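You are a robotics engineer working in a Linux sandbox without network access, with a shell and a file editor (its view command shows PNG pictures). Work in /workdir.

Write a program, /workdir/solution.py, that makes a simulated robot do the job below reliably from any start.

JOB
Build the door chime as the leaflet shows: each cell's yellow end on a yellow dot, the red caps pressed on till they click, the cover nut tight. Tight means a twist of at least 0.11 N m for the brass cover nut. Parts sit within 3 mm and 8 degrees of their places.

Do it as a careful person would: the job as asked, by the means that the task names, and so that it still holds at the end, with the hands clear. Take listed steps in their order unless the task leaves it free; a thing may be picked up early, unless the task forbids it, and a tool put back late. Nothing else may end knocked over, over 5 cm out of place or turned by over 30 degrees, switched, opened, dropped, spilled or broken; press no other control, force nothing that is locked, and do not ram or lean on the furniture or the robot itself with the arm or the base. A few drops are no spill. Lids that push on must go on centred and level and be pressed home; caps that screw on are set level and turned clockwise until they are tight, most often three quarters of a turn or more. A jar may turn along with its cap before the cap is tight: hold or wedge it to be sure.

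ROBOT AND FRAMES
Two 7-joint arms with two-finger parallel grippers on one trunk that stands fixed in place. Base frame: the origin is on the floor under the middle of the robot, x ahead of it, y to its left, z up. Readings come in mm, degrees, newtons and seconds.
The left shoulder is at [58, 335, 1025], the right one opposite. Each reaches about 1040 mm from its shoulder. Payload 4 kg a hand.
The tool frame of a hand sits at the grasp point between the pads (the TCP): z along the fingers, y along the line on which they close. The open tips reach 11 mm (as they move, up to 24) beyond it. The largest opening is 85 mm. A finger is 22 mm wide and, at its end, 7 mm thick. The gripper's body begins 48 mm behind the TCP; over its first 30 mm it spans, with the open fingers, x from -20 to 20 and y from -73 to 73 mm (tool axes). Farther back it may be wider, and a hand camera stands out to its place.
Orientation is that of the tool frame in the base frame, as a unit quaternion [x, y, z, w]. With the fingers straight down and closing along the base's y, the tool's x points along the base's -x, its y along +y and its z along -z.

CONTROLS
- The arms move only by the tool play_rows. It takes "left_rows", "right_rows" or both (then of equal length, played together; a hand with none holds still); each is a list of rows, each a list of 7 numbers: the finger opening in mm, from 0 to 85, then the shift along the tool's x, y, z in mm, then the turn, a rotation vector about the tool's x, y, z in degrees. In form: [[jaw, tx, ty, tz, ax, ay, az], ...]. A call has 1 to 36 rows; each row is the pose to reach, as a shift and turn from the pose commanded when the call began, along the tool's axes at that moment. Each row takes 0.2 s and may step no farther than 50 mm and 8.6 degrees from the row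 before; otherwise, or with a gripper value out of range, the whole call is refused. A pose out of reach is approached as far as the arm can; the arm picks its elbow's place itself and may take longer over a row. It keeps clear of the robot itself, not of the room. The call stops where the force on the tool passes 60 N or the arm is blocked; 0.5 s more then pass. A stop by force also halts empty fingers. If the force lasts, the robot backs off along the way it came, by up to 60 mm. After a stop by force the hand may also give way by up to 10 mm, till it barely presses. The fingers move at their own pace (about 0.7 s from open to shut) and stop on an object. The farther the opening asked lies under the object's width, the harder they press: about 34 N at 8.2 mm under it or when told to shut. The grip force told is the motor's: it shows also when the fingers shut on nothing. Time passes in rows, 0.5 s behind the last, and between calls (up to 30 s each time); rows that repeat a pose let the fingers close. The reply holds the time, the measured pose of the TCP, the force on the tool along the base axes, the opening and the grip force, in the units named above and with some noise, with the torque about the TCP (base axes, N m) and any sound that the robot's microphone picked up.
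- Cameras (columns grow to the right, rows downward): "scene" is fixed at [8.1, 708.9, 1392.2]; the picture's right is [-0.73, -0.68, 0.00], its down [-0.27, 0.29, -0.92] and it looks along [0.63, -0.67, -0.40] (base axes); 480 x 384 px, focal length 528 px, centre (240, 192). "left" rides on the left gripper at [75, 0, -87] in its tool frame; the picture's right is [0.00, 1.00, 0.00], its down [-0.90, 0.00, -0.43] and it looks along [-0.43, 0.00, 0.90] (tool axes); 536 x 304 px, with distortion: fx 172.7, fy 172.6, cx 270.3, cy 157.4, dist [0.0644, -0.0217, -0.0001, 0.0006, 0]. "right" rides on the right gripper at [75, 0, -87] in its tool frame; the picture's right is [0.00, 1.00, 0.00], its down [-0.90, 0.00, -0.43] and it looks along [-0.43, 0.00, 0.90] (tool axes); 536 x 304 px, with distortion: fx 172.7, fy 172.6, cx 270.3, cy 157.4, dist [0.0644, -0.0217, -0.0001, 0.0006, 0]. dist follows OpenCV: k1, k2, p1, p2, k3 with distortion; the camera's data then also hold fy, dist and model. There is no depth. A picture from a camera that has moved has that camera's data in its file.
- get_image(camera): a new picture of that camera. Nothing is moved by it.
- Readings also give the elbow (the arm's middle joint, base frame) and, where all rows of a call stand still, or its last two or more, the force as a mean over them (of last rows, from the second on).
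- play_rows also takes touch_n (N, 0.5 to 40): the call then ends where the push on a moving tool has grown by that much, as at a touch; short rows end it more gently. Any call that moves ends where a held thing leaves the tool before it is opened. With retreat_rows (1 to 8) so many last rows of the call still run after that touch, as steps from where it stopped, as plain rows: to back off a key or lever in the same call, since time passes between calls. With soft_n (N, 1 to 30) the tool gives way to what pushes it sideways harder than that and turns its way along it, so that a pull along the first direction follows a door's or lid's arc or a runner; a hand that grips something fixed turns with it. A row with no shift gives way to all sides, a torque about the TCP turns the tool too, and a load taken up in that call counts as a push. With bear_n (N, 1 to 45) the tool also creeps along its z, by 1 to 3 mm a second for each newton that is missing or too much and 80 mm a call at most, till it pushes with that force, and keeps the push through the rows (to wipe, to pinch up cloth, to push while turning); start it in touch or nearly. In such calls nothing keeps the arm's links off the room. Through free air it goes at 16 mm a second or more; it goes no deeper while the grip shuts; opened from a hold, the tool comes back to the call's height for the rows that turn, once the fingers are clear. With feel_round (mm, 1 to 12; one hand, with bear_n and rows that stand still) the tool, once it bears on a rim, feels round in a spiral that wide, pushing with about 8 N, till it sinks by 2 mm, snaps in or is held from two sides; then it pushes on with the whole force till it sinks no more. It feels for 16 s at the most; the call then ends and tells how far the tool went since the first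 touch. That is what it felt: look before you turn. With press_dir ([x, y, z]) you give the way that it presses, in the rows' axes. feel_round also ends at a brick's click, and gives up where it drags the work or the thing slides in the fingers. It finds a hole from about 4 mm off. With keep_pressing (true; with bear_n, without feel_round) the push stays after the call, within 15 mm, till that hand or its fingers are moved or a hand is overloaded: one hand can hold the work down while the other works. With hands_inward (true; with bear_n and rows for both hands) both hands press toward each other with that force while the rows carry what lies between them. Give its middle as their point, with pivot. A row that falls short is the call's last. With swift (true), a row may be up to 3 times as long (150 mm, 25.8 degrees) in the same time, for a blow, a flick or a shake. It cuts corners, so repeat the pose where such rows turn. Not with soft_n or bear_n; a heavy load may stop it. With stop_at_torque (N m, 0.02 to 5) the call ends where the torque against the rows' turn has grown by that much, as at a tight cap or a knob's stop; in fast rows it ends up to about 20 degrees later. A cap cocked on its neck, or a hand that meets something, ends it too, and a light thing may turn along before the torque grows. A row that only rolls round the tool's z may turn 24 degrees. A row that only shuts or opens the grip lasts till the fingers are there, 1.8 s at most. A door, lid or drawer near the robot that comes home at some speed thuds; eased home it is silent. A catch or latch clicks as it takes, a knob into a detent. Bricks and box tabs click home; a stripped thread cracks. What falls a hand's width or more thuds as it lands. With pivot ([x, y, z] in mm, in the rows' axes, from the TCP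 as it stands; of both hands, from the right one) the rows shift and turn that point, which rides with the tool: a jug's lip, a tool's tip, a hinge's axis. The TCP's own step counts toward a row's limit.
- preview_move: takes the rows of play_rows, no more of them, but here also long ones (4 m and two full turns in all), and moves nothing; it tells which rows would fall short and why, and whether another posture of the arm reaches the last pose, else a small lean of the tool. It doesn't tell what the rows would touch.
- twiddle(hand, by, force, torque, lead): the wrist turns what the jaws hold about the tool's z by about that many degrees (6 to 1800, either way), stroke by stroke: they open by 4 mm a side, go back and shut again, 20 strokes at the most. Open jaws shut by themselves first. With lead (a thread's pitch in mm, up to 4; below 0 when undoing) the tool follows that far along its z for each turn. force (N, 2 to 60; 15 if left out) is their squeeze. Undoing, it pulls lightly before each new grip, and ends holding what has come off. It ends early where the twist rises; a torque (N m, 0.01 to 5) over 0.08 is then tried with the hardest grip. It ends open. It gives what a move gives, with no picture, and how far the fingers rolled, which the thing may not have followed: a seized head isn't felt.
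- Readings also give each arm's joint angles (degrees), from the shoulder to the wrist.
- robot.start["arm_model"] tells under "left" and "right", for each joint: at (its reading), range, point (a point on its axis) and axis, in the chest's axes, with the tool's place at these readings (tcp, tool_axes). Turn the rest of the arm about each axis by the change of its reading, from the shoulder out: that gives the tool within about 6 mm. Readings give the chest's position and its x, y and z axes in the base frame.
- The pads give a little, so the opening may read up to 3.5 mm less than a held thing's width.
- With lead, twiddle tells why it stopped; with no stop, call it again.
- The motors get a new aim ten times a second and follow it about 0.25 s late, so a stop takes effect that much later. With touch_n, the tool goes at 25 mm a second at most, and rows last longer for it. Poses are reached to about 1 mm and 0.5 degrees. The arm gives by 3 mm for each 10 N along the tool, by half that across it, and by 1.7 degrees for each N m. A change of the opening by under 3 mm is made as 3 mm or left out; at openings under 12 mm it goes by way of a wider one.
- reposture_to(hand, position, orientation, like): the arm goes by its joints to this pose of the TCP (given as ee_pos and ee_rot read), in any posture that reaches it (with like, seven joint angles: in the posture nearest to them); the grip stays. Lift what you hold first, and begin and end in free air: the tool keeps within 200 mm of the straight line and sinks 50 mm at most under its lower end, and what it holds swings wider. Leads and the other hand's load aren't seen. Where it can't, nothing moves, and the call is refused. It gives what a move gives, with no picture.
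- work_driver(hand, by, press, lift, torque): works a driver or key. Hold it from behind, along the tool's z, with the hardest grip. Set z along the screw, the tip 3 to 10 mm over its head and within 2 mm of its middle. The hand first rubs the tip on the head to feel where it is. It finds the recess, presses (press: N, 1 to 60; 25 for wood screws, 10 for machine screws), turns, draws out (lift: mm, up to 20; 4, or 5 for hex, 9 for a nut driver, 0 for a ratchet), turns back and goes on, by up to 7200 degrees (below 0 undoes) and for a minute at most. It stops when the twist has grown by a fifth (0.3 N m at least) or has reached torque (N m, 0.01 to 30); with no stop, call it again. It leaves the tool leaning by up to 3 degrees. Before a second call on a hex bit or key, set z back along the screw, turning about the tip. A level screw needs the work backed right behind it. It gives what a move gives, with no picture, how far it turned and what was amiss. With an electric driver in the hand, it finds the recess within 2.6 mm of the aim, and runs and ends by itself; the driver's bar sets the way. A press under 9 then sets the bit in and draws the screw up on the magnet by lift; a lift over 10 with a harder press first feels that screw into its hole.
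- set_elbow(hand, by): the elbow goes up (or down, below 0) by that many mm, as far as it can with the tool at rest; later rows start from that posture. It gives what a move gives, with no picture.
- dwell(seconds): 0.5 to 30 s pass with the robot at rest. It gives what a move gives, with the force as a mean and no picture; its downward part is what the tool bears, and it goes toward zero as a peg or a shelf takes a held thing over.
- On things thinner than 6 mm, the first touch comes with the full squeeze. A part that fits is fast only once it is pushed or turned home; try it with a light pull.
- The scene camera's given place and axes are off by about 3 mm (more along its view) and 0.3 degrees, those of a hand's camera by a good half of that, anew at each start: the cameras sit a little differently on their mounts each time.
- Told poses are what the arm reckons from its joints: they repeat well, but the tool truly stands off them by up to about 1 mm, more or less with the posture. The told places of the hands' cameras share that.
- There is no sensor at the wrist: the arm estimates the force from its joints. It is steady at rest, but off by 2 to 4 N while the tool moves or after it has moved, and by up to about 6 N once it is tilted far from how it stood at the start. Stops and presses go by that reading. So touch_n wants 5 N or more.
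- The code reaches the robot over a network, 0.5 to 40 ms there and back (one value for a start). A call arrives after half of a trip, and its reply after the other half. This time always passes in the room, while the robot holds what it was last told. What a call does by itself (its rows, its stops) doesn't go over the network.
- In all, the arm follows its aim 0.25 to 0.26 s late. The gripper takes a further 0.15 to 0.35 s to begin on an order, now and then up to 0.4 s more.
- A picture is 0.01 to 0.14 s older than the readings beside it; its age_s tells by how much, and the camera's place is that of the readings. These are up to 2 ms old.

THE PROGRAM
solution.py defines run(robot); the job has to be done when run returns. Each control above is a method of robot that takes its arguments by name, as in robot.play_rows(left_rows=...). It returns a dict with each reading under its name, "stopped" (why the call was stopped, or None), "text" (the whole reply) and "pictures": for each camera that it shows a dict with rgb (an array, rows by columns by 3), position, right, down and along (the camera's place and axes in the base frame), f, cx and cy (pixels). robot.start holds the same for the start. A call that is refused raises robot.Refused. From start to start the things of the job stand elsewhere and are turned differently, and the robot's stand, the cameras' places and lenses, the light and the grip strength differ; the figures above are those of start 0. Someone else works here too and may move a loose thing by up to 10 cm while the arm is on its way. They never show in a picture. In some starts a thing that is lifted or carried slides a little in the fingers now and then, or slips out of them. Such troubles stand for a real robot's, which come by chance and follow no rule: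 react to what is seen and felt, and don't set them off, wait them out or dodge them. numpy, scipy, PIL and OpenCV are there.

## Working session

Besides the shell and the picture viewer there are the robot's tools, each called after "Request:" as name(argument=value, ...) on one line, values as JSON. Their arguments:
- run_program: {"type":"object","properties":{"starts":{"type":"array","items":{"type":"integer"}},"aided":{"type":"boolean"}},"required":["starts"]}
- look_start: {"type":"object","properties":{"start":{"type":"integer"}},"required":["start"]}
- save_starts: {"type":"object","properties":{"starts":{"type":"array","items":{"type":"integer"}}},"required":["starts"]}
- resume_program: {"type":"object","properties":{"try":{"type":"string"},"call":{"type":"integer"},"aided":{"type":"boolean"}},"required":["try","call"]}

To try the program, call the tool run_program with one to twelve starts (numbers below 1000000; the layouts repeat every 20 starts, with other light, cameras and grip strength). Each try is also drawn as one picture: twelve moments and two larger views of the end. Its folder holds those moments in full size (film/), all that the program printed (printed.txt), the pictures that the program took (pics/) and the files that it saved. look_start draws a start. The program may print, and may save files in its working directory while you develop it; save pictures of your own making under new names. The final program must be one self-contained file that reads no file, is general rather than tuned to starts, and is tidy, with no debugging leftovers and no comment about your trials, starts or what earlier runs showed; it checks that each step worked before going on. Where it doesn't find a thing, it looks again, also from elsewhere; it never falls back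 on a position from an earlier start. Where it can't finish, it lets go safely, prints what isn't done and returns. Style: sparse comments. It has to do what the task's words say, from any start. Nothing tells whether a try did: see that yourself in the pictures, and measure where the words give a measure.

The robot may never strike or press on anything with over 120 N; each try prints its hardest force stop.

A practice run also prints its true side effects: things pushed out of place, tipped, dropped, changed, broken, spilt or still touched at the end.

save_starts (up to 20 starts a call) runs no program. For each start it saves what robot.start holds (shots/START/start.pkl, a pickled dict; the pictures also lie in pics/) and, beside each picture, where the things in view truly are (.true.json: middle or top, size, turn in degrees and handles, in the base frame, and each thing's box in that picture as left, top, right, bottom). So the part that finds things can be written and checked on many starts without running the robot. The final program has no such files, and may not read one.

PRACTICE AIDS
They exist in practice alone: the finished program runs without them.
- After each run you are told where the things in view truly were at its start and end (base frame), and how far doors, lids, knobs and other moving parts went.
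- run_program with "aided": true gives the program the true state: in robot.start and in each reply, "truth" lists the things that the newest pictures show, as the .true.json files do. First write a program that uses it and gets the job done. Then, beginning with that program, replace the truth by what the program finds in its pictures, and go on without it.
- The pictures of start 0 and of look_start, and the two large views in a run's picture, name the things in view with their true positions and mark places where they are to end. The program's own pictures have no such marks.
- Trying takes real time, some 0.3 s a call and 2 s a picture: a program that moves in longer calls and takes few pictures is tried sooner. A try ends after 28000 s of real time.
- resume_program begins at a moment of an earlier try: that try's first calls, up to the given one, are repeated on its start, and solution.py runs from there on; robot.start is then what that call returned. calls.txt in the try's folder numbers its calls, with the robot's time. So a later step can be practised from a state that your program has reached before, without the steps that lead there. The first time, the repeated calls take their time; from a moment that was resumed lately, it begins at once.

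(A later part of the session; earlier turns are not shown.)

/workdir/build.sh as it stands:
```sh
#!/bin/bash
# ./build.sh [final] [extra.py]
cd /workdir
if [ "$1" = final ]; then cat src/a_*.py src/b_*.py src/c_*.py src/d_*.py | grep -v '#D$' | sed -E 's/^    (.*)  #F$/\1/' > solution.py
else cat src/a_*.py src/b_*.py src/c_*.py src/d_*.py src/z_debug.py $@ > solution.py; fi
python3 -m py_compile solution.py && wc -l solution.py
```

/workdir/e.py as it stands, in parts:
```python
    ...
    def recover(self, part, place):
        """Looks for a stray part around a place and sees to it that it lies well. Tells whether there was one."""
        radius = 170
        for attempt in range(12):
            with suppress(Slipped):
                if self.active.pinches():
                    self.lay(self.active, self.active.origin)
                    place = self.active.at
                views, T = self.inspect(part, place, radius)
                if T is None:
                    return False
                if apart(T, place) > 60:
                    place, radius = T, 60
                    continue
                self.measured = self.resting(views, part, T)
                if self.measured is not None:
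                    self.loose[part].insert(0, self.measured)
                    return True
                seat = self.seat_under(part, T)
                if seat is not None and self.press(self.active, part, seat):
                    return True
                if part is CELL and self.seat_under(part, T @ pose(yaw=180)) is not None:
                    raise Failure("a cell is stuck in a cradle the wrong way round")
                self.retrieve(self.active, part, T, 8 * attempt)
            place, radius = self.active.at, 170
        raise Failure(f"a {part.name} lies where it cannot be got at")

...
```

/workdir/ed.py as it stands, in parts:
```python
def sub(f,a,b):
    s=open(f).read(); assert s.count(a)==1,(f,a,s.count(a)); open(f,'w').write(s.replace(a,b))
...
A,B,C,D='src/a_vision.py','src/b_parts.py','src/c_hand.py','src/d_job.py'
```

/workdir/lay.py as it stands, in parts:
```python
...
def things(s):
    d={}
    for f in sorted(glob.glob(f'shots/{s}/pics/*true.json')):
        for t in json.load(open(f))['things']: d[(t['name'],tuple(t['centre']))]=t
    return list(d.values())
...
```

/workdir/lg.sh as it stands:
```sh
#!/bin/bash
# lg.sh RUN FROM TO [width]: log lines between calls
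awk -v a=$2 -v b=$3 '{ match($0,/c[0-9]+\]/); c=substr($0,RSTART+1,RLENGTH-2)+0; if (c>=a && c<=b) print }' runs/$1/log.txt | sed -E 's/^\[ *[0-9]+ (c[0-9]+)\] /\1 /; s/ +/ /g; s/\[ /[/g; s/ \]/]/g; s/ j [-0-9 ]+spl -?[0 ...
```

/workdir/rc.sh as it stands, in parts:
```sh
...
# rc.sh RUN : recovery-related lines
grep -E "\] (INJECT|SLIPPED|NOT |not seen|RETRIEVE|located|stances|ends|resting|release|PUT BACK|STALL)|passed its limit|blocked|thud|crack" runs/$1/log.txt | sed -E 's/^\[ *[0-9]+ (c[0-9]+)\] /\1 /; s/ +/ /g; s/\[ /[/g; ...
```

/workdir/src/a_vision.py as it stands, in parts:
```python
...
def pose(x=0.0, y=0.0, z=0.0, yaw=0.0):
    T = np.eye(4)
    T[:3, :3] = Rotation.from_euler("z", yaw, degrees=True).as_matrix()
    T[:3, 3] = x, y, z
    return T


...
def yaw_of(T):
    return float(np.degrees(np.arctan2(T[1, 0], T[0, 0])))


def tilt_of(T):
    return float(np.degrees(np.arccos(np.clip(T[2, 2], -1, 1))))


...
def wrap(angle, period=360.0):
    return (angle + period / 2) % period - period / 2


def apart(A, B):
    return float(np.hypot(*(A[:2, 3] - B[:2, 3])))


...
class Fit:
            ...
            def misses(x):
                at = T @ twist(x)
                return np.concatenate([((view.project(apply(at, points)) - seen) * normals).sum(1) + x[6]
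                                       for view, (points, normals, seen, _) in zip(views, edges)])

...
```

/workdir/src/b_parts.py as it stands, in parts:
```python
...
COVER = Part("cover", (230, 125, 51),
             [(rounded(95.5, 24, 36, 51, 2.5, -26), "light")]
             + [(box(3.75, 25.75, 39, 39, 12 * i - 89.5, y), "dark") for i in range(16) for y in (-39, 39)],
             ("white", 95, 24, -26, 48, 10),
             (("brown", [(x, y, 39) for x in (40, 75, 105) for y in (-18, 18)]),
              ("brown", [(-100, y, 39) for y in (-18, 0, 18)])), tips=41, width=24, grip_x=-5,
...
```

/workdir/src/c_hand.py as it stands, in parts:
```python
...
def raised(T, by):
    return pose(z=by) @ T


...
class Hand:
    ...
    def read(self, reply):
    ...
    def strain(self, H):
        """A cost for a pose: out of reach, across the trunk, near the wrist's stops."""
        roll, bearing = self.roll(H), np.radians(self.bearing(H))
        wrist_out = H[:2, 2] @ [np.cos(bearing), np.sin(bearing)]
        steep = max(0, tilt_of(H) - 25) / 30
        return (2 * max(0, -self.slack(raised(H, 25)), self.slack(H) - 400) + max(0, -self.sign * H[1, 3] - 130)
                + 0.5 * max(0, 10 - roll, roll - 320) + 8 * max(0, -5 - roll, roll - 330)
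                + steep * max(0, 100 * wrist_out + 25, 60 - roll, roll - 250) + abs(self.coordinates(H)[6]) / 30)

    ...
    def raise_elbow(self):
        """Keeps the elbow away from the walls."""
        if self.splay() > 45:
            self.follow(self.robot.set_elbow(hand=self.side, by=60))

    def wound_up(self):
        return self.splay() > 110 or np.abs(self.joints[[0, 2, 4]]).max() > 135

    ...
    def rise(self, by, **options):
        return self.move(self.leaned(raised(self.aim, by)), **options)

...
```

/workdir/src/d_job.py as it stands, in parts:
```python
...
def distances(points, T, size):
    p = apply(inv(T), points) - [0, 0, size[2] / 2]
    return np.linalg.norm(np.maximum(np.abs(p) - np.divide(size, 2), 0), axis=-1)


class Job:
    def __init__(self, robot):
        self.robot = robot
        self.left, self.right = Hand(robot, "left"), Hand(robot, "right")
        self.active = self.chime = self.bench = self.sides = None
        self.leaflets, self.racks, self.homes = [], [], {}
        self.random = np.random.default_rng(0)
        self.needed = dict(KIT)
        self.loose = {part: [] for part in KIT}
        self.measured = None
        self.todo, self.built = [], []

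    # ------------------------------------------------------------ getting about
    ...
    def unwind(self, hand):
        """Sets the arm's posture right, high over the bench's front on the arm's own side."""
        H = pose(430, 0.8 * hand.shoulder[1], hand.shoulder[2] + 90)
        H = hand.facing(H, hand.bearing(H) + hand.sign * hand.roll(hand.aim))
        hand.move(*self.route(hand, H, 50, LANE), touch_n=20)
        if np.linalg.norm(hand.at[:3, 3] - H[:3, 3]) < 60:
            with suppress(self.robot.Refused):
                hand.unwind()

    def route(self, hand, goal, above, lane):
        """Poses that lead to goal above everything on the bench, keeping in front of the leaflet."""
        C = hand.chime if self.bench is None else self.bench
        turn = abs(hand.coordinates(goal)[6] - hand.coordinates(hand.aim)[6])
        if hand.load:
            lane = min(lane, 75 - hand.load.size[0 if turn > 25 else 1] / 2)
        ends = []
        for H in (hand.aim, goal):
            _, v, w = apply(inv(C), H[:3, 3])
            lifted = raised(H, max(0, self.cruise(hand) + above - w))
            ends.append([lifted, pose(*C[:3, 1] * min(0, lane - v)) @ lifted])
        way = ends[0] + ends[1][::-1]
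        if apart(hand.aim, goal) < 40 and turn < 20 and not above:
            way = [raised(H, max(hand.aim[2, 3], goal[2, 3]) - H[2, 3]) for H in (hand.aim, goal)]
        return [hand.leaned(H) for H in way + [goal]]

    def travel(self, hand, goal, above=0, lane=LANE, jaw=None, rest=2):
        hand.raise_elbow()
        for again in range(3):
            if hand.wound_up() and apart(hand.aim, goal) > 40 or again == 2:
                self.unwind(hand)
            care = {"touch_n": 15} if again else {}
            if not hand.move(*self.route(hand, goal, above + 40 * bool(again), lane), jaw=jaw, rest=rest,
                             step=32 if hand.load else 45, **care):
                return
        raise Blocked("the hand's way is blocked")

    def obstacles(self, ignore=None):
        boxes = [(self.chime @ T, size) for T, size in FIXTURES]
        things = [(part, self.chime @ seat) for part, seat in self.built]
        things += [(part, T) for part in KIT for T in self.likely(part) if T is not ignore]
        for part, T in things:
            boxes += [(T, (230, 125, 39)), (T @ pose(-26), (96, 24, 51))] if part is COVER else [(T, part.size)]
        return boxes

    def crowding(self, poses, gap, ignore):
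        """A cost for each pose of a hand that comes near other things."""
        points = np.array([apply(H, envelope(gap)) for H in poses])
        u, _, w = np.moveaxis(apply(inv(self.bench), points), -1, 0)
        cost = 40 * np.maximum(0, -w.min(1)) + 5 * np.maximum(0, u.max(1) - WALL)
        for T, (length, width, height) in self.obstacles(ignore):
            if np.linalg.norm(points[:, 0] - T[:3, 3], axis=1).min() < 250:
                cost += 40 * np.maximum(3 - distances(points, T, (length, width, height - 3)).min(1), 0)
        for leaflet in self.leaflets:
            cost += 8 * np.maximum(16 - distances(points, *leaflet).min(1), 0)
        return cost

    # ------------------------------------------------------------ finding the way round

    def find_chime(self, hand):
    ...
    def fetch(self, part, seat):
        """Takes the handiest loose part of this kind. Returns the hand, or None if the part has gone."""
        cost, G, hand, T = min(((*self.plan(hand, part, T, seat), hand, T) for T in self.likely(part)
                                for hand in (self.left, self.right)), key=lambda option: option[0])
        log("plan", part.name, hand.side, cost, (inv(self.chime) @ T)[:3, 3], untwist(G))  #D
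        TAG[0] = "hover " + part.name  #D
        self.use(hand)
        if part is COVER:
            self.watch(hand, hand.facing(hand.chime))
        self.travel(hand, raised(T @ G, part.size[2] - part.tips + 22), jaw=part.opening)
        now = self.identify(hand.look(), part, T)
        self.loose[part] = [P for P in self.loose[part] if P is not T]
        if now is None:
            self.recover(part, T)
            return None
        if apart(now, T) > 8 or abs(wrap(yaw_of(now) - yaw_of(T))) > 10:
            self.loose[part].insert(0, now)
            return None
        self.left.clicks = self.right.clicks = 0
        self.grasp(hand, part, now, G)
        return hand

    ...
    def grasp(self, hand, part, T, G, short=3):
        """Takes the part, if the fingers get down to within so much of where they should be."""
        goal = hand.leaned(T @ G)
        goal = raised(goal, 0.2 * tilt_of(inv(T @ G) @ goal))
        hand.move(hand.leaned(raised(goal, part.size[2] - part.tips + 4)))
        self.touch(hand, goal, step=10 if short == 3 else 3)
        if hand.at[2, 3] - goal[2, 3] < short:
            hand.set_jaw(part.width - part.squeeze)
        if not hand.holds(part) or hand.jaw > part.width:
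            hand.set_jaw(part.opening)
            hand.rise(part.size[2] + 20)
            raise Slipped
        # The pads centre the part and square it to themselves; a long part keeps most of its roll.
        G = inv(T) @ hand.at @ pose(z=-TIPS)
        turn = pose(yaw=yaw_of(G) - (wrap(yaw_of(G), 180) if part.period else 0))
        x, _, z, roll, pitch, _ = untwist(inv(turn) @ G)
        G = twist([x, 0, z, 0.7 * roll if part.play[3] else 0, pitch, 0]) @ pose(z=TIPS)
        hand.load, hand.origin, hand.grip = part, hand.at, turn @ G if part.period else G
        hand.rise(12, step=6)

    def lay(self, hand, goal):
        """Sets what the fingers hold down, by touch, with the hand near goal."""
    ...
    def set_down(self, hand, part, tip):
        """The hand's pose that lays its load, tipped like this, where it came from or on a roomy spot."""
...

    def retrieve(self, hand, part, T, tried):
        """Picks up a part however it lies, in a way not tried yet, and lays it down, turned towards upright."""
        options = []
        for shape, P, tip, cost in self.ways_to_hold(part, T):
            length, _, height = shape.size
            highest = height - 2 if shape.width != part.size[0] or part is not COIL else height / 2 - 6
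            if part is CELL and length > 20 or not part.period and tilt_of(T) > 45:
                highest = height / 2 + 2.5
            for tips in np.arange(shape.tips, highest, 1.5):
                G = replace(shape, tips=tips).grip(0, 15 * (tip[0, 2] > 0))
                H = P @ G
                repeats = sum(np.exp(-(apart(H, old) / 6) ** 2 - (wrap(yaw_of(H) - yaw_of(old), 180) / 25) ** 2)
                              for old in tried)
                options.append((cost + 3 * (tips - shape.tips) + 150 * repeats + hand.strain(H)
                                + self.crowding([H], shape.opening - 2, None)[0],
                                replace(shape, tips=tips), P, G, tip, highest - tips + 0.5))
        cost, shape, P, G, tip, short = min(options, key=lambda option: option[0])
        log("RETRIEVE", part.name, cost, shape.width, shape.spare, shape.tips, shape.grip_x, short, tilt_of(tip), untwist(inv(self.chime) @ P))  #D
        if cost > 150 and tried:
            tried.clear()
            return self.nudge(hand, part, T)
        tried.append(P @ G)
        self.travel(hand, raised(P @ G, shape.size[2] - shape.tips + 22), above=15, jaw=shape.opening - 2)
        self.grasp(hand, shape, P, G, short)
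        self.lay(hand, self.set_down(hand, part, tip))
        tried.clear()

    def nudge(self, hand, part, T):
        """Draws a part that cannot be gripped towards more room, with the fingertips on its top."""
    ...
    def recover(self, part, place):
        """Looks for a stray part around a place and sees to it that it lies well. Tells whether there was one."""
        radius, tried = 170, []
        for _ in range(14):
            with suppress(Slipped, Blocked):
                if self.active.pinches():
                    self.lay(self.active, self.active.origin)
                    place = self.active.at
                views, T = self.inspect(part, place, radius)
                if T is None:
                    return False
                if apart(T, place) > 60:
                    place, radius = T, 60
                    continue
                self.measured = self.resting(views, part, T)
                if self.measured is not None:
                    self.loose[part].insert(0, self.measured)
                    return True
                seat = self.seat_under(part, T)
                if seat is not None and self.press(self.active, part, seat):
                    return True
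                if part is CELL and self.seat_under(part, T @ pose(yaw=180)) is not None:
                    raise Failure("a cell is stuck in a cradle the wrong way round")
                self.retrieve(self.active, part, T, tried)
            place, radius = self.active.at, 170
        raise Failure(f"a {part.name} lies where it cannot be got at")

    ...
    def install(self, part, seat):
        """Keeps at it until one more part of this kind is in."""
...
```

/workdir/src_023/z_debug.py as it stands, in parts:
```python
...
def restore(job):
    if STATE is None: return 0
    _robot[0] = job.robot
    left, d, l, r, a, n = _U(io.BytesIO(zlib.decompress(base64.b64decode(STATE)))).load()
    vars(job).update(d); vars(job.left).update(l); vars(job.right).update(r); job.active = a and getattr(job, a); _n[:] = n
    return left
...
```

```bash
cd /workdir && grep -n "leant" runs/026_start1/log.txt | head -3 | cut -c1-300; n=$(grep -n "leant" runs/026_start1/log.txt | head -1 | cut -d: -f1); sed -n "$((n-22)),$((n+2))p" runs/026_start1/log.txt | grep -v " view " | sed -E 's/ +/ /g; s/err \[[^]]*\]//; s/F \[[^]]*\]//; s/gap [0-9. ]+//' | cut -c1-150; cat src/b_parts.py
```

```text
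180:[ 226 c136]     r at [117.23 -80.49 118.9 ] yaw -133 tilt 40.6 err [10.36  8.97 -0.96] F [ 1.4  -0.29  0.4 ] gap 22.7 36.2 j 82 -30 58 135 19 24 13 spl 200  the right upper arm leant on something, up to 26 N | stopped in row 30 (right hand): the arm was blocked (upper arm on something outside); 
181:[ 230 c137]     r at [116.73 -80.79 151.1 ] yaw -131 tilt 38.9 err [ 15.35  14.16 106.11] F [ 1.51 -1.39  0.3 ] gap 22.7 35.7 j 79 -30 52 129 18 34 13 spl 202 {'touch_n': 15} the right upper arm leant on something, up to 97 N | hardest press of base, trunk or arm so far: 95 N | stopped in row 4 
182:[ 235 c138]     r at [184.8  -42.77 211.  ] yaw -143 tilt 0.7 err [0.78 0.2  1.2 ] F [ 0.21 -1.1  -2.  ] gap 22.7 36.0 j 132 -16 107 86 15 88 13 spl 84 {'touch_n': 20} the right upper arm leant on something, up to 26 N | hardest press of base, trunk or arm so far: 95 N
[ 192 c119] r at [145.45 -34.81 47.8 ] yaw -90 tilt 0.2   j 25 17 13 105 -5 59 80 spl -20 
[ 194 c120] r at [145.44 -34.11 27.7 ] yaw -90 tilt 0.2   j 24 19 13 107 -5 55 80 spl -21 {'touch_n': 7} stopped in row 9 (right hand): TOUCH
[ 195 c121] r at [145.44 -34.11 27.7 ] yaw -90 tilt 0.2   j 24 19 13 107 -5 55 80 spl -21 
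[ 196 c122] r at [145.85 -34.51 69.9 ] yaw -90 tilt 0.2   j 24 16 13 102 -4 63 79 spl -17 
[ 198 c123] r at [142.44 -49.23 105.3 ] yaw -14 tilt 0.0   j 16 12 -0 100 0 68 150 spl 3 
[ 201 c125] r at [130.72 -30.6 105.6 ] yaw -105 tilt 0.3   j 28 14 14 97 -3 69 62 spl -17 
[ 204 c127] r at [149.46 -19.89 105.9 ] yaw 166 tilt 0.1   j 36 16 30 96 -8 70 -19 spl -43 
[ 206 c129] r at [160.07 -38.32 105.6 ] yaw 76 tilt 0.4   j 50 15 48 100 -12 70 -103 spl -67 
[ 208 c130] located nut 0.41 0.53 49 [ 439.32 -236.06 915.68] 71.51
[ 208 c130] resting 3.78 71.51 -1.52 0.28 True 0.0
[ 209 c130] RETRIEVE nut 9.12 22 3.0 4.0 -3.5 10.0 73.0 [152.1 -33.85 -0.22 0. 0. 176.6 ]
[ 211 c131] r at [162.05 -34.91 69.2 ] yaw 86 tilt 15.0   j 35 17 44 108 -29 65 -72 spl -67 
[ 211 c132] r at [162.45 -34.61 51.4 ] yaw 86 tilt 15.0   j 34 18 43 109 -31 62 -70 spl -71 
[ 213 c133] r at [161.65 -34.31 29.3 ] yaw 86 tilt 14.8   j 33 20 42 112 -33 58 -67 spl -75 {'touch_n': 7} 
[ 215 c134] r at [161.65 -34.31 29.4 ] yaw 86 tilt 14.8   j 33 20 42 112 -33 59 -67 spl -75 
[ 216 c135] r at [161.85 -34.71 41.1 ] yaw 86 tilt 14.8   j 33 19 42 111 -32 60 -69 spl -73 
[ 217 c135] release 54.43 14.5 [100.53 -95. 24.99] 115.22 58.19
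[ 217 c135] PUT BACK
[ 226 c136] r at [117.23 -80.49 118.9 ] yaw -133 tilt 40.6   j 82 -30 58 135 19 24 13 spl 200 the right upper arm leant on something, up to 26 N | sto
[ 230 c137] r at [116.73 -80.79 151.1 ] yaw -131 tilt 38.9   j 79 -30 52 129 18 34 13 spl 202 {'touch_n': 15} the right upper arm leant on something, 
[ 235 c138] r at [184.8 -42.77 211. ] yaw -143 tilt 0.7   j 132 -16 107 86 15 88 13 spl 84 {'touch_n': 20} the right upper arm leant on something, up 


# ---------------------------------------------------------------- the kit

PLATE_TOP, BED_TOP, COLLAR_TOP, PIN_TOP, STUD_TOP = 8.0, 11.0, 14.0, 36.0, 59.3
CRADLES = (-72.0, -44.0, -16.0, 12.0)
DOT_Y = 18.5
PINS = ((-56.0, 45.0), (56.0, 45.0), (-40.0, -45.0), (40.0, -45.0))
STUD_X = 58.0


@dataclass(eq=False)
class Part:
    name: str
    size: tuple          # length, width, height
    shape: list          # convex solids, each with the tint that shows its outline
    patch: tuple         # what is searched for: material, length, width, x, z, margin
    marks: tuple = ()    # materials that show at points on its top
    period: int = 360    # the turn after which it looks the same, 0 if round
    rest: float = 0.0    # the height of the rack on which it is laid out
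    tips: float = 1.5    # where the fingertips go, over its underside
    width: float = 14.0  # what the fingers then span
    spare: float = 3.0   # by how much that may be more
    grip_x: float = 0.0
    squeeze: float = 9.0                      # how far under its width the fingers are sent
    play: tuple = (2, 0.3, 0, 0, 0, 0)        # how it may be off in the fingers
    held: list = None                         # its shape there, if the fingers hide much of it

    @property
    def turns(self):
        return range(0, 360, 180 if self.period else 15)

    @property
    def opening(self):
        return self.width + self.spare + 7

    def grip(self, yaw, pitch):
        """A hand's pose, in the part's frame, as it holds the part."""
        tips = pose(self.grip_x, 0, self.tips + 11 * abs(np.sin(np.radians(pitch))), yaw)
        return tips @ pitched(-pitch) @ pose(z=tip_reach(self.width))


def holes(diameter, x, z, tint):
    return [(cylinder(diameter, z, z, side * x), tint) for side in (-1, 1)]


def tone_bar(name, length, x):
    return Part(name, (length, 20, 4), [(box(length, 20, 4, 4), "brass")] + holes(6.5, x, 4, "not brass"),
                ("brass", length, 20, 0, 4, 4), period=180, rest=12, tips=-1.5, width=20,
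                play=(2, 0.5, 1, 1, 2, 1))


PLATE = Part("base", (230, 125, 8), [(rounded(230, 125, 0, PLATE_TOP, 1.5), "white")],
             ("white", 230, 125, 0, 6, 8), period=180)
CELL = Part("cell", (50, 14.2, 14.2), [(rod(13.1, -24.3, 24.3, 7.1), "cell")],
            ("green", 34, 14, -8, 7, 6), (("brass", [(15, 0, 14), (20, 0, 14)]),),
            rest=5.4, tips=3.5, width=14.2)
CLAMP = Part("clamp", (158, 14, 9), [(box(158, 14, 3.5, 9), "blue")],
             ("blue", 158, 14, 0, 7, 6), period=180, rest=12, tips=1.5, play=(2, 0.5, 0.3, 0.3, 1, 1))
COIL = Part("coil", (62, 28, 30),
            [(box(33, 25.5, 29, 29), "red")] + [(rod(4, 21 * end, 31 * end, 19.5), "white") for end in (-1, 1)],
            ("orange", 28, 28, 0, 22, 12), period=180, tips=17, width=26, play=(2, 0.3, 2, 0, 0, 0),
            held=[(box(32, 25.5, 28, 28), "not dark")])
GROMMET = Part("grommet", (14, 14, 10), [(cylinder(13, 0.5, 9.5), "dark")],
               ("dark", 14, 14, 0, 5, 7), period=0, squeeze=5)
LONG_BAR = tone_bar("long bar", 190, 56)
SHORT_BAR = tone_bar("short bar", 156, 40)
CAP = Part("cap", (14, 14, 12), [(np.vstack([cylinder(13, 0, 11), cylinder(11, 12, 12)]), "red")],
           ("red", 14, 14, 0, 6, 8), period=0)
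COVER = Part("cover", (230, 125, 51),
             [(rounded(95.5, 24, 36, 51, 2.5, -26), "light")]
             + [(box(3.75, 25.75, 39, 39, 12 * i - 89.5, y), "dark") for i in range(16) for y in (-39, 39)],
             ("white", 95, 24, -26, 48, 10),
             (("brown", [(x, y, 39) for x in (40, 75, 105) for y in (-18, 18)]),
              ("brown", [(-100, y, 39) for y in (-18, 0, 18)])), tips=41, width=24, grip_x=-5,
             play=(2, 2, 1, 3, 2, 1))
NUT = Part("nut", (22, 22, 14), [(cylinder(22.3, 14, 14), "brass"), (cylinder(6, 14, 14), "not brass")],
           ("brass", 22, 22, 0, 14, 6), period=0, tips=4, width=22)

# For a part in any pose: its solids, each with the materials that show where it is.
BODIES = {CELL: [(rod(13.1, -24.3, 9.5, 7.1), "green"), (rod(13.1, 9.5, 24.3, 7.1), "brass")],
          CLAMP: [(box(158, 14, 3.5, 9), "blue")],
          COIL: [(box(33, 25.5, 12, 29), "orange", "red"), (box(40, 28, 0, 12), "grey")]
          + [(box(3.5, 28, 12, 30, x), "grey") for x in (-18.25, 18.25)],
          GROMMET: [(cylinder(13, 0.5, 9.5), "dark")],
          LONG_BAR: [(box(190, 20, 0, 4), "brass")],
          SHORT_BAR: [(box(156, 20, 0, 4), "brass")],
          CAP: [(cylinder(13, 0, 11.5), "red")],
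          COVER: [(box(230, 125, 0, 39), "brown", "dark"), (box(95, 24, 39, 51, -26), "white")],
          NUT: [(cylinder(22, 4, 14), "brass"), (cylinder(12, 0, 4), "brass")]}
LOOKALIKES = {CAP: (COIL,), GROMMET: (COIL, COVER), COIL: (CAP, COVER), LONG_BAR: (SHORT_BAR,), SHORT_BAR: (LONG_BAR,)}


def solids_of(part, T, margin=2.0):
    length, width, height = part.size
    return apply(T, box(length + 2 * margin, width + 2 * margin, 0, height + margin))


# ---------------------------------------------------------------- finding things

def patch_scores(like, seen, length, width, margin, pitch):
    """How well a rectangle along the map's rows is filled, and its surroundings are not."""
    def mean(l, w, x=0.0, y=0.0):
        size = (int(l / pitch) | 1, int(w / pitch) | 1)
        value = (cv2.blur(like, size) + 0.03) / (cv2.blur(seen, size) + 0.06)
        return np.roll(value, (-round(y / pitch), -round(x / pitch)), (0, 1))

    end = min(0.7 * width, length / 3)
    inner = [mean(0.7 * length, 0.7 * width)]
    if length > 1.5 * width:
        inner += [mean(end, 0.7 * width, s * (length - end - 4) / 2) for s in (-1, 1)]
    outer = [mean(6, width, s * (length / 2 + margin + 3)) for s in (-1, 1)]
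    outer += [mean(length, 6, 0, s * (width / 2 + margin + 3)) for s in (-1, 1)]
    whole = mean(length + 2, width + 2)
    return 0.6 * (np.min(inner, axis=0) - np.max(outer, axis=0)) + 0.4 * whole


def candidates(view, part, centre, radius):
    """For each place around centre where the part's patch shows, the rough poses it may have."""
    material, length, width, x, z, margin = part.patch
    pitch = 2.0 if width < 50 else 4.0
    n = int((radius + length / 2 + 20) / pitch)
    X, Y = np.meshgrid(*[np.arange(-n, n + 1) * pitch] * 2)
    colour, seen = view.colours_at(np.dstack([X, Y, np.full_like(X, z)]) + centre)
    maps = np.dstack([likeness(colour, material) * seen, seen]).astype(np.float32)
    best, turn = np.zeros(X.shape, np.float32), np.zeros(X.shape)
    for yaw in np.arange(0, 180, max(3, 500 // length)) if length > width else [0]:
        M = cv2.getRotationMatrix2D((n, n), float(yaw), 1)
        turned = cv2.warpAffine(maps, M, X.shape)
        score = patch_scores(*cv2.split(turned), length, width, margin, pitch)
        score = cv2.warpAffine(score, M, X.shape, flags=cv2.WARP_INVERSE_MAP)
        turn[score > best] = yaw
        best = np.maximum(best, score)
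    best[np.hypot(X, Y) > radius] = 0
    found = []
    while best.max() > 0.45 and len(found) < 8:
        k = np.unravel_index(best.argmax(), best.shape)
        flips = range(0, part.period or 1, 180 if length > width else 20)
        found.append([pose(*centre + [X[k], Y[k], 0], turn[k] + flip) @ pose(-x) for flip in flips])
        best[np.hypot(X - X[k], Y - Y[k]) < max(width, 0.3 * length)] = 0
    return found


def share(view, material, points):
    """How much the points that are in sight look like the material; 0.5 if none is."""
    colour, seen = view.colours_at(np.asarray(points)[None])
    return float(likeness(colour, material)[seen].mean()) if seen.any() else 0.5


def shows(view, part, T):
    """Whether the part's colours show where they would if it were at T."""
    material, length, width, x, z, _ = part.patch
    patch = np.vstack([box(k * length, width / 2, z, z, x) for k in (0.4, 0.5, 0.6)])
    return all(share(view, material, apply(T, points)) > 0.4 for material, points in ((material, patch), *part.marks))


def lying(views, part, T, reach=6, rise=0.0):
    spread = [6, 6, rise, 0, 0, 6 if part.period else 0]
    if part is COVER:
        T, reach = Fit(views, part.shape[:1], T, spread, 2 * reach).pose, 2
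    return Fit(views, part.shape, T, spread, reach)


def sightings(view, part, centre, radius):
    """The fits of this part that the view shows lying around centre, and at its height."""
    fits = []
    for poses in candidates(view, part, centre, radius):
        tried = [lying([view], part, T, 4) for T in poses
                 if all(share(view, material, apply(T, points)) > 0.4 for material, points in part.marks)]
        fits += sorted((fit for fit in tried if fit.score > 0.35), key=lambda fit: fit.score)[-1:]
    return fits


class Skin:
    """Tells how well a part's outside, in many poses at once, covers its materials in the views."""

    def __init__(self, views, part):
        self.views, self.patches = views, []
        # The nut shines: it shows its own colour only where it faces up.
        self.lit, self.gain = ((0.35, 0.7), 10) if part is NUT else ((-3, -2), 4)
        random = np.random.default_rng(0)
        hulls = [ConvexHull(solid - [0, 0, part.size[2] / 2]) for solid, *_ in BODIES[part]]
        step = sum(hull.area for hull in hulls) / (120 * len(hulls))
        for hull, (_, *materials) in zip(hulls, BODIES[part]):
            facets = hull.points[hull.simplices]
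            areas = np.linalg.norm(np.cross(*(facets[:, i] - facets[:, 0] for i in (1, 2))), axis=1) / 2
            k = np.searchsorted(np.cumsum(areas), np.arange(step / 2, areas.sum(), step))
            points, normals = (facets[k] * random.dirichlet([1, 1, 1], len(k))[..., None]).sum(1), hull.equations[k, :3]
            probes = np.c_[points + normals / 2, np.ones(len(k))]
            outside = np.all([(probes @ other.equations.T).max(1) > 0 for other in hulls], axis=0)
            likes = [np.max([likeness(view.colour, material) for material in materials], axis=0) for view in views]
            maps = [cv2.GaussianBlur(np.where(view.clear, like - 0.4, -0.05), (0, 0), 0.8)
                    for view, like in zip(views, likes)]
            self.patches.append((points[outside], normals[outside], maps))

    def at(self, points, patch=0):
        maps = self.patches[patch][2]
        return np.array([view.sample(image, view.project(points)) for view, image in zip(self.views, maps)])

    def covers(self, places, turns):
        rays = np.array([view.eye - places for view in self.views])
        rays = np.einsum("vni,nij->vnj", rays / np.linalg.norm(rays, axis=2, keepdims=True), turns)
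        main, *others = (
            (np.maximum(rays @ normals.T, 0) * ramp(turns[:, 2] @ normals.T, *self.lit)
             * self.at(points @ turns.transpose(0, 2, 1) + places[:, None], i)).sum(2)
            for i, (points, normals, _) in enumerate(self.patches))
        total = main + np.minimum(sum(others), 2 * np.maximum(main, 0))
        # A view may be spoilt by glare, or by something in front of the part.
        return np.maximum(self.gain * total / sum(len(patch[0]) for patch in self.patches), -0.1).mean(0)


def rough_pose(views, part, centre, radius):
    """A random search for the pose, however tilted, in which the part covers most of its colours."""
    skin, random = Skin(views, part), np.random.default_rng(0)
    corners = np.vstack([points for points, *_ in skin.patches])

    def score(x):
        turns = Rotation.from_euler("xyz", x[:, 3:], degrees=True).as_matrix()
        value = skin.covers(x[:, :3], turns)
        if not part.period:
            value -= 0.6 * (skin.at(x[:, None, :3] + cylinder(part.width + 18, 0, 0)[::4]).mean((0, 2)) + 0.4)
        lowest = x[:, 2] + (turns[:, 2] @ corners.T).min(1)
        return value - (np.abs(x[:, 4]) > 50) - 0.05 * np.maximum(centre[2] - 1 - lowest, 0)

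    places = centre + [0, 0, 40] + random.uniform(-1, 1, (600, 500, 3)) * [radius, radius, 38]
    promise = (skin.at(places).mean(0) * random.uniform(0.5, 1, places.shape[:2])).ravel()
    places = places.reshape(-1, 3)[np.argsort(-promise)[:2000]].repeat(3, axis=0)
    x = np.c_[places, random.uniform(-1, 1, places.shape) * [25 if part is COVER else 180, 30, 180]]
    size = np.ptp(corners, axis=0)
    for noise in np.geomspace(2 + size[0] / 15, 0.3, 30):
        x = x[np.argsort(-score(x))[:60]]
        steps = random.normal(0, noise, (600, 6)) * np.r_[1, 1, 1, 100 / size[[1, 0, 0]]]
        steps[:, 3::2] += random.choice([0, 90, 180, -90], (600, 2), p=[0.85, 0.05, 0.05, 0.05])
        x = np.vstack([x, x.repeat(10, axis=0) + steps * (random.random((600, 6)) < 0.5)])
    scores = score(x)
    x, y, z, roll, pitch, yaw = x[scores.argmax()]
    return pose(x, y, z, yaw) @ pitched(pitch) @ rolled(roll) @ pose(z=-part.size[2] / 2), scores.max()


def hollowness(views, T):
    """How much darker than its rim the middle of a cap's top looks, if the cap is at T."""
    darker, weights = [0.0], [0.05]
    for view in views:
        ray = view.eye - apply(T, [0, 0, 12])
        (middle, seen), (rim, _) = (view.colours_at(apply(T, cylinder(d, 11.5, 11.5))[None]) for d in (2, 9))
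        darker.append(np.log(rim[..., 0].mean() / max(middle[..., 0].mean(), 0.01) + 0.01))
        weights.append(seen.all() * max(0, ray @ T[:3, 2] / np.linalg.norm(ray) - 0.1))
    return np.average(darker, weights=weights)


def refine_nut(views, T):
    """The nut's fit about its middle, from what faces up: its top, its underside and boss, or a strip of its rim."""
    face = pose(*T[:3, 3] + [0, 0, 7 if abs(T[2, 2]) < 0.8 else 5 + 2 * T[2, 2]])
    fits = [Fit(views, [(cylinder(22.3, z, z), "brass"), (cylinder(6, hole, hole), "dark")],
                face @ rolled(flip) @ pose(z=-z), [3, 3, 3, 3, 3, 0], 5) for z, hole, flip in ((7, 7, 0), (-3, -7, 180))]
    if abs(T[2, 2]) < 0.8:
        rim = cylinder(22, -3, 7)
        fits.append(Fit(views, [(rim[rim[:, :2] @ T[2, :2] > 5], "brass")], T, [1.5, 1.5, 1.5, 5, 5, 0], 3))
    return max(fits, key=lambda fit: fit.score)


def refine(views, part, T):
    """The fit of a part that lies roughly at T. A round part stands on a face or lies on its side."""
    half = pose(z=part.size[2] / 2)
    shape = [(solid - half[:3, 3], tint) for solid, tint in part.shape]
    T = T @ half
    if part is COIL or part is COVER:
        fit = Fit(views, shape, T, [2, 3, 3, 3, 3, 3], 4)
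    elif part.period:
        T = T @ rolled(-roll_of(T))
        fit = Fit(views, shape, T, [2, 3, 3, 0, 3, 3], 4)
        for roll in () if part is CELL else (-60, -30, 30, 60, 90):
            other = Fit(views, shape, T @ rolled(roll), [2, 3, 3, 3, 3, 3], 4)
            fit = other if other.score > fit.score + 0.12 else fit
    elif part is NUT:
        fit = refine_nut(views, T)
    else:
        T = pose(*T[:3, 3])
        fits = [Fit(views, shape, T @ pose(yaw=yaw) @ rolled(90), [3, 3, 3, 3, 10, 0], 4) for yaw in range(0, 180, 30)]
        fit = max([Fit(views, shape, T, [3, 3, 3, 3, 3, 0], 4)] + fits, key=lambda fit: fit.score)
    if part is CAP:
        ends = [hollowness(views, fit.pose @ rolled(flip) @ inv(half)) for flip in (0, 180)]
        log("ends", ends)  #D
        if ends[0] > (0.25 if tilt_of(fit.pose) < 45 else ends[1]):
            fit.pose = fit.pose @ rolled(180)
    fit.pose = fit.pose @ inv(half)
    return fit


def locate(views, part, centre, radius):
    """The poses of parts of this kind that lie anyhow, and on anything, around centre."""
    for _ in range(1 if part.size[0] > 100 else 4):
        T, cover = rough_pose(views, part, centre, radius)
        if cover < 0.1:
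            break
        fit = refine(views, part, T)
        log("located", part.name, cover, fit.score, fit.support, apply(fit.pose, [0, 0, part.size[2] / 2]), tilt_of(fit.pose))  #D
        if fit.score > 0.3 and cover + fit.score > (0.62 if part is GROMMET else 0.5):
            yield fit.pose
        views = [view.without([solids_of(part, T)]) for view in views]


def fit_mount(views, T):
    """The camera's offset on its mount and the plate's pose that agree best with all views, and how well."""
    spread = np.array([2.5, 2.5, 4, 0.2, 0.2, 0.2, 5, 5, 0.1, 0.1, 0.1, 3, 0.3])
    x = np.zeros(13)

    def placed(x):
        for view in views:
            view.place(x[:6])
        return T @ twist(x[6:12])

    def misses(x):
        at = placed(x)
        return np.concatenate([((view.project(apply(at, points)) - seen) * normals).sum(1) + x[12]
                               for view, (points, normals, seen, _) in zip(views, edges)])

    for span in (8, 6, 4, 2, 1.5, 1.5):
        edges = [find_edges(view, PLATE.shape, placed(x), span) for view in views]
        x, _ = solve(misses, np.concatenate([e[3] for e in edges]), x, np.zeros(13), spread, max(0.5, span - 1))
    at = placed(x)
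    at = pose(*at[:3, 3], yaw_of(at))
    return x[:6], at, min(Fit([view], PLATE.shape, at, np.zeros(6), 2).score for view in views)
```

```bash
cd /workdir && cp -r src src_026 && python3 - <<'E'
from ed import *
sub(D,'''        self.todo, self.built = [], []
''','''        self.todo, self.built, self.misses = [], [], []
''')
sub(D,'''        """Sets the arm's posture right, high over the bench's front on the arm's own side."""
        H = pose(430, 0.8 * hand.shoulder[1], hand.shoulder[2] + 90)
''','''        """Sets the arm's posture right, high over the bench's front."""
        H = pose(430, hand.sign * np.clip(hand.sign * hand.aim[1, 3], 100, 270), hand.shoulder[2] + 90)
''')
sub(D,'''            ends.append([lifted, pose(*C[:3, 1] * min(0, lane - v)) @ lifted])
''','''            # Turning a steeply tilted hand would swing the elbow out.
            turning = lifted if tilt_of(H) < 27 else pose(*lifted[:3, 3], yaw_of(H))
            ends.append([lifted, pose(*C[:3, 1] * min(0, lane - v)) @ turning])
''')
sub(D,'''            if hand.wound_up() and apart(hand.aim, goal) > 40 or again == 2:
''','''            if hand.wound_up() and apart(hand.aim, goal) > 40 or hand.joints[5] < 0 or again == 2:
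''')
sub(D,'''            boxes += [(T, (230, 125, 39)), (T @ pose(-26), (96, 24, 51))] if part is COVER else [(T, part.size)]
''','''            under = T[2, 3] - self.chime[2, 3]
            shapes = [(T, (230, 125, 39)), (T @ pose(-26), (96, 24, 51))] if part is COVER else [(T, part.size)]
            boxes += [(raised(P, -under), np.add(size, [0, 0, under])) for P, size in shapes]
''')
sub(D,'''        """A cost for each pose of a hand that comes near other things."""''','''        """A cost for each pose of a hand that comes near other things, or near a grip that has just failed."""''')
sub(D,'''            cost += 8 * np.maximum(16 - distances(points, *leaflet).min(1), 0)
''','''            cost += 8 * np.maximum(16 - distances(points, *leaflet).min(1), 0)
        for miss in self.misses:
            cost += [150 * np.exp(-(apart(H, miss) / 6) ** 2 - (wrap(yaw_of(H) - yaw_of(miss), 180) / 25) ** 2)
                     for H in poses]
''')
sub(D,'''        self.left.clicks = self.right.clicks = 0
''','''        self.left.clicks = self.right.clicks = 0
        self.misses.append(now @ G)
''')
sub(D,'''        hand.rise(12, step=6)
''','''        self.misses.clear()
        hand.rise(12, step=6)
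''')
sub(D,'''    def retrieve(self, hand, part, T, tried):
        """Picks up a part however it lies, in a way not tried yet, and lays it down, turned towards upright."""''','''    def retrieve(self, hand, part, T):
        """Picks up a part however it lies and lays it down, turned towards upright."""''')
sub(D,'''                repeats = sum(np.exp(-(apart(H, old) / 6) ** 2 - (wrap(yaw_of(H) - yaw_of(old), 180) / 25) ** 2)
                              for old in tried)
                options.append((cost + 3 * (tips - shape.tips) + 150 * repeats + hand.strain(H)
                                + self.crowding([H], shape.opening - 2, None)[0],
                                replace(shape, tips=tips), P, G, tip, highest - tips + 0.5))
''','''                effort = cost + 3 * (tips - shape.tips) + hand.strain(H) + self.crowding([H], shape.opening - 2, None)[0]
                options.append((effort, replace(shape, tips=tips), P, G, tip, highest - tips + 0.5))
''')
sub(D,'''        if cost > 150 and tried:
            tried.clear()
            return self.nudge(hand, part, T)
        tried.append(P @ G)
''','''        if cost > 150 and self.misses:
            self.misses.clear()
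            return self.nudge(hand, part, T)
        self.misses.append(P @ G)
''')
sub(D,'''        self.lay(hand, self.set_down(hand, part, tip))
        tried.clear()
''','''        self.lay(hand, self.set_down(hand, part, tip))
''')
sub(D,"radius, tried = 170, []","radius = 170")
sub(D,"self.retrieve(self.active, part, T, tried)","self.retrieve(self.active, part, T)")
sub(C,"steep * max(0, 100 * wrist_out + 25, 60 - roll, roll - 250)","steep * max(0, 200 * abs(wrist_out + 0.4) - 30, 60 - roll, roll - 250)")
sub(C,"self.robot.set_elbow(hand=self.side, by=60)","self.robot.set_elbow(hand=self.side, by=200)")
E
cat src/z_debug.py | head -80; cat res.sh; cat xp.py; grep -n "def apart" -A3 src/a_vision.py; grep -n "def yaw_of" -A3 src/a_vision.py
```

```text
import pickle, time, sys
np.set_printoptions(precision=2, suppress=True, linewidth=220)
_t0 = time.time(); _n = [0, 0]; TAG = ['']; _f = open('log.txt', 'w')
def log(*a):
    print(f"[{time.time() - _t0:4.0f} c{_n[1]}]", *[round(float(x), 2) if isinstance(x, (float, np.floating)) else x for x in a], file=_f); _f.flush()
def keep(hand, reply, view):
    _n[0] += 1; _n[1] += 1
    d = dict(picture=reply["pictures"][hand.side], mount=hand.mount, tool=view.tool, gap=view.gap, wood=hand.wood, side=hand.side, chime=hand.chime, tag=TAG[0], truth=reply.get('truth'))
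    d['picture'] = dict(d['picture']); d['picture']['rgb'] = cv2.imencode('.png', np.ascontiguousarray(d['picture']['rgb']))[1].tobytes()
    pickle.dump(d, open(f"v{_n[0]:03d}.pkl", "wb")); view.n = _n[0]
    log(f"  view {_n[0]} {hand.side} {TAG[0]}")
def trace(hand, goal, reply, options):
    _n[1] += 1
    C = hand.chime if hand.chime is not None else np.eye(4)
    sound = [l for l in reply["text"].split("\n") if ':' not in l or not l.startswith(('time', 'left', 'right', 'chest', 'head pan', 'stops so far'))]
    log(f"    {hand.side[0]} at", (inv(C) @ hand.at)[:3, 3], f"yaw {yaw_of(hand.at):.0f} tilt {tilt_of(hand.at):.1f} err", C[:3, :3].T @ (hand.at[:3, 3] - goal[:3, 3]), "F", C[:3, :3].T @ hand.force, "gap", hand.gap, hand.squeeze,
        f"j {' '.join('%.0f' % a for a in reply[hand.side + '_joint angles'])} spl {hand.splay():.0f}", options or '', ' | '.join(s[:200].replace('the force on the tool changed by as much as was asked; the commanded pose now lies on the row\'s line, as far along as the tool got', 'TOUCH') for s in sound))
OFF = {}

STATE = None
import io, base64, zlib
class _P(pickle.Pickler):
    def persistent_id(self, o):
        if isinstance(o, Part): return o.name
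        if o is _robot[0]: return 'robot'
        if o is Hand: return 'Hand'
class _U(pickle.Unpickler):
    def persistent_load(self, n): return _robot[0] if n == 'robot' else Hand if n == 'Hand' else next(p for p in KIT if p.name == n)
_robot = [None]
def dump(job, left):
    _robot[0] = job.robot
    d = {k: v for k, v in vars(job).items() if k not in ('left', 'right', 'active', 'robot')}
    f = io.BytesIO(); _P(f).dump((left, d, vars(job.left), vars(job.right), job.active and job.active.side, list(_n)))
    open(f'state{_n[1]}.bin', 'wb').write(f.getvalue())
def restore(job):
    if STATE is None: return 0
    _robot[0] = job.robot
    left, d, l, r, a, n = _U(io.BytesIO(zlib.decompress(base64.b64decode(STATE)))).load()
    vars(job).update(d); vars(job.left).update(l); vars(job.right).update(r); job.active = a and getattr(job, a); _n[:] = n
    return left
_read0, _init0 = Hand.read, Hand.__init__
def _init(self, robot, side):
    if STATE is None: return _init0(self, robot, side)
    self.robot = robot
Hand.__init__ = _init
#!/bin/bash
# res.sh RUN CALL [extra.py] : dev build that resumes with runs/RUN/stateCALL.bin (then resume_program(try=RUN, call=CALL))
cd /workdir
python3 -c "import base64,zlib;print('STATE =',base64.b64encode(zlib.compress(open('runs/$1/state$2.bin','rb').read())))" > xs.py
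./build.sh xs.py $3
_r0 = restore
def restore(job):
    n = _r0(job)
    job.left.read(job.robot.start); job.right.read(job.robot.start)
    log('joints', job.left.joints, job.right.joints)
    return n
71:def apart(A, B):
72-    return float(np.hypot(*(A[:2, 3] - B[:2, 3])))
73-
74-
55:def yaw_of(T):
56-    return float(np.degrees(np.arctan2(T[1, 0], T[0, 0])))
57-
58-
```

```bash
cd /workdir && for x in "0 423" "6 55" "9 455"; do set -- $x; ls runs/024_start$1/state*.bin | sed 's/.*state//; s/.bin//' | sort -n | awk -v c=$2 '$1<=c' | tail -1; ./lg.sh 024_start$1 $(($2-12)) $(($2+10)) 120 | grep -E "plan|INJ|SLIP|located|RETR"; done
```

```text
416
c416 plan grommet left 0.52 [-340.58 0.35 0.] [0. 0. 25.5 0. 0. 15.]
c422 INJECT grommet [-62.14 32.05 99.55]
c423 SLIPPED grommet
c432 located grommet 0.48 0.82 59 [608.26 8.09 917.15] 0.49
c432 RETRIEVE grommet 215.35 14 2 3.0 5.25 5.5 0.0 [-39.17 37.1 7.65 0. 0. 89.48]
48
c48 plan cell left 0.2 [-166.87 44.99 5.4] [0. 0. 27.5 0. 0. 0.]
c54 INJECT cell [-168.21 43.88 99.29]
c55 SLIPPED cell
c63 located cell 0.5 0.71 141 [476. 136.18 911.02] 0.03
448
c448 plan cap right 0.02 [-143.29 -109.93 -0.] [0. 0. 25.5 0. 0. 0.]
c454 INJECT cap [-61.13 -24.13 98.76]
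c455 SLIPPED cap
c463 located cap 0.27 0.44 41 [405.16 -71.99 927.88] 89.44
```

```bash
cd /workdir && cat > xr.py <<'E'
def _build(job):
    restore(job)
    for h in (job.left, job.right):
        h.read(job.robot.start); h.aim = h.at; h.jaw = h.gap
    job.active = getattr(job, WHO)
    part = job.todo[0][0]
    P = job.chime @ pose(*GONE)
    job.loose[part] = [T for T in job.loose[part] if apart(T, P) > 10]
    count = job.needed[part]
    log('recovered', job.recover(part, job.active.at))
    if job.needed[part] == count: job.install(*job.todo[0])
Job.build = _build
E
cat > xw.py <<'E'
WHO, GONE = 'left', (-340.6, 0.4)
E
cat xw.py xr.py > xp2.py; ./res.sh 024_start0 416 xp2.py; head -3 runs/024_start0/calls.txt; sed -n 423,425p runs/024_start0/calls.txt | cut -c1-100
```

```text
1646 solution.py
1 1.3 s set_elbow
2 3.2 s play_rows
3 4.6 s set_elbow
423 750.5 s play_rows
424 753.9 s play_rows
425 757.1 s play_rows
```

Request:
resume_program(try="024_start0", call=423, aided=true)

```text
start 0: the program ran to its end; ended at 1116 s after 160 calls; force stops 0; side effects: none; picture: runs/027_start0/film.png
truly, at the start (base frame, mm): rubber grommet middle [520.0, 269.0, 910.0], turned 10.0 degrees; green chime cell middle [626.0, 267.0, 917.0], turned -90.0 degrees; rubber grommet middle [568.0, 309.0, 910.0], turned -64.0 degrees; green chime cell middle [626.0, 222.0, 917.0], turned -90.0 degrees; rubber grommet middle [483.0, 90.0, 910.0], turned 18.0 degrees; green chime cell middle [626.0, 177.0, 917.0], turned -90.0 degrees; rubber grommet middle [481.0, 35.0, 910.0], turned 32.0 degrees; green chime cell middle [626.0, 132.0, 917.0], turned -90.0 degrees; long tone bar middle [592.0, -294.0, 919.0], turned -103.0 degrees; short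 tone bar middle [542.0, -283.0, 919.0], turned -103.0 degrees; blue cell clamp middle [495.0, -272.0, 921.0], turned -103.0 degrees; striker coil middle [663.0, -235.0, 920.0], turned -175.0 degrees; brown chime cover middle [783.0, -275.0, 930.0], turned -90.0 degrees; red push cap middle [690.0, 348.0, 911.0], turned -69.0 degrees; red push cap middle [466.0, -29.0, 911.0], turned 54.0 degrees; red push cap middle [496.0, 203.0, 911.0], turned 36.0 degrees
truly, at the end (base frame, mm): rubber grommet middle [527.0, 8.0, 924.0], turned -92.0 degrees; green chime cell middle [573.0, -44.0, 923.0], turned 90.0 degrees; rubber grommet middle [528.0, -72.0, 924.0], turned -67.0 degrees; green chime cell middle [573.0, 11.0, 923.0], turned 90.0 degrees; rubber grommet middle [618.0, -87.0, 924.0], turned 23.0 degrees; green chime cell middle [573.0, -16.0, 923.0], turned -90.0 degrees; rubber grommet middle [617.0, 24.0, 924.0], turned 26.0 degrees; green chime cell middle [572.0, 40.0, 923.0], turned -90.0 degrees; long tone bar middle [591.0, -294.0, 919.0], turned -101.0 degrees; short tone bar middle [542.0, -283.0, 919.0], turned -103.0 degrees; blue cell clamp middle [572.0, -2.0, 935.0], turned -89.0 degrees; striker coil middle [573.0, -122.0, 928.0], turned -90.0 degrees; brown chime cover middle [785.0, -275.0, 930.0], turned -91.0 degrees; red push cap middle [690.0, 348.0, 911.0], turned -69.0 degrees; red push cap middle [466.0, -29.0, 911.0], turned 54.0 degrees; red push cap middle [496.0, 203.0, 911.0], turned 36.0 degrees
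The chime is built.
```

```bash
cd /workdir && grep -E "located|RETR|NUDGE|recovered|release|DOWN" runs/027_start0/log.txt | sed -E 's/ +/ /g' | cut -c1-130; n=$(grep -n NUDGE runs/027_start0/log.txt | head -1 | cut -d: -f1); sed -n "$n,$((n+6))p" runs/027_start0/log.txt | sed -E 's/ +/ /g; s/ j [-0-9 ]+spl -?[0-9]+//' | cut -c1-160
```

```text
[ 767 c425] located grommet 0.48 0.86 63 [607.94 7.98 917.14] 0.67
[ 768 c425] RETRIEVE grommet 246.0 14 2 1.5 1.75 7.0 0.0 [-39.37 37.14 7.64 0. 0. -15.53]
[ 793 c438] located grommet 0.43 0.86 64 [608.33 7.94 917.21] 0.87
[ 795 c438] RETRIEVE grommet 275.03 14 2 1.5 5.25 7.0 0.0 [-39.12 37.21 7.71 0. 0. 89.51]
[ 798 c438] NUDGE 379.33 [-35.06 44.18 41.71 0. 0. 89.51] [14.26 14.02 0. ]
[ 830 c451] located grommet 0.45 0.83 53 [610.33 9.17 916.88] 0.22
[ 832 c451] RETRIEVE grommet 247.5 14 2 1.5 5.25 7.0 0.0 [-40.27 39.29 7.38 0. 0. 89.48]
[ 868 c466] located grommet 0.43 0.81 57 [611.3 8.72 918.01] 0.48
[ 870 c466] RETRIEVE grommet 245.01 14 2 1.5 -1.75 7.0 0.0 [-39.88 40.17 8.51 0. 0. 164.58]
[ 873 c466] NUDGE 368.28 [-32.88 40.12 42.51 0. 0. 179.58] [14.24 14.04 0. ]
[ 905 c479] located grommet 0.47 0.81 50 [611.31 8.97 918.19] 0.66
[ 907 c479] RETRIEVE grommet 245.0 14 2 1.5 3.5 7.0 0.0 [-40.23 40.46 8.69 0. 0. 89.51]
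[ 945 c493] located grommet 0.45 0.75 49 [611.23 9.07 917.87] 0.75
[ 946 c493] RETRIEVE grommet 247.17 14 2 1.5 -3.5 7.0 0.0 [-40.13 40.05 8.37 0. 0. 149.54]
[ 949 c493] NUDGE 355.71 [-33.13 39.99 42.37 0. 0. 179.55] [14.25 14.03 0. ]
[ 988 c506] located grommet 0.49 0.81 51 [611.17 9.14 918.12] 0.05
[ 990 c506] RETRIEVE grommet 245.0 14 2 1.5 3.5 7.0 0.0 [-40.12 39.94 8.62 0. 0. 89.53]
[1038 c520] located grommet 0.44 0.81 51 [611.1 8.93 918.08] 0.23
[1039 c520] RETRIEVE grommet 247.16 14 2 1.5 -3.5 7.0 0.0 [-40.36 39.93 8.58 0. 0. 149.57]
[1042 c520] NUDGE 363.79 [-33.36 39.87 42.58 0. 0. 179.57] [14.25 14.04 0. ]
[1076 c533] located grommet 0.5 1.0 78 [617.74 -0.22 919.44] 89.86
[1076 c533] RETRIEVE grommet 197.36 14 3.0 3.0 0.0 7.0 73.0 [-30.71 46.6 7.94 0. 0. 34.76]
[1087 c538] release 23.02 41.97 [-202.5 -35. 22.61] 109.44 57.73
[1123 c553] located grommet 0.34 1.0 77 [535.91 149.2 909.7 ] 0.15
[1123 c553] recovered True
[1154 c568] DOWN grommet 0 [ 0.16 0.17 -0.1 ] [0.6 1.5 2.9]
[ 798 c438] NUDGE 379.33 [-35.06 44.18 41.71 0. 0. 89.51] [14.26 14.02 0. ]
[ 805 c439] r at [-30.25 40.9 110.5 ] yaw -103 tilt 0.2 err [ 0.01 -0.1 -0.5 ] F [ 1.29 -1.51 1. ] gap 0.0 17.9 
[ 808 c440] r at [-34.82 44.44 61.9 ] yaw -0 tilt 0.3 err [0.25 0.26 0.19] F [ 0.78 -2.11 0.4 ] gap 0.0 17.5 
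[ 813 c441] r at [-35.32 44.55 41.8 ] yaw -0 tilt 0.2 err [-0.25 0.37 5.09] F [ 0.89 -1.31 2.9 ] gap 0.0 23.7 {'touch_n': 5} stopped in row 13 (right hand): TOU
[ 817 c442] r at [-20.4 58.12 41.3 ] yaw -0 tilt 0.3 err [ 0.65 -0.45 -0.5 ] F [-0.31 -1.5 0.3 ] gap 0.0 17.7 {'touch_n': 15} 
[ 818 c443] r at [-20.69 59.02 66.3 ] yaw 0 tilt 0.3 err [ 0.03 0.68 -0.25] F [ 0.7 -0.51 0.6 ] gap 0.0 17.7 
[ 819 c444] r at [-21.14 30.42 103.8 ] yaw 0 tilt 0.5 err [-0.24 -0.03 0.3 ] F [-0.01 -1. 0.4 ] gap 85.2 0.0 
```

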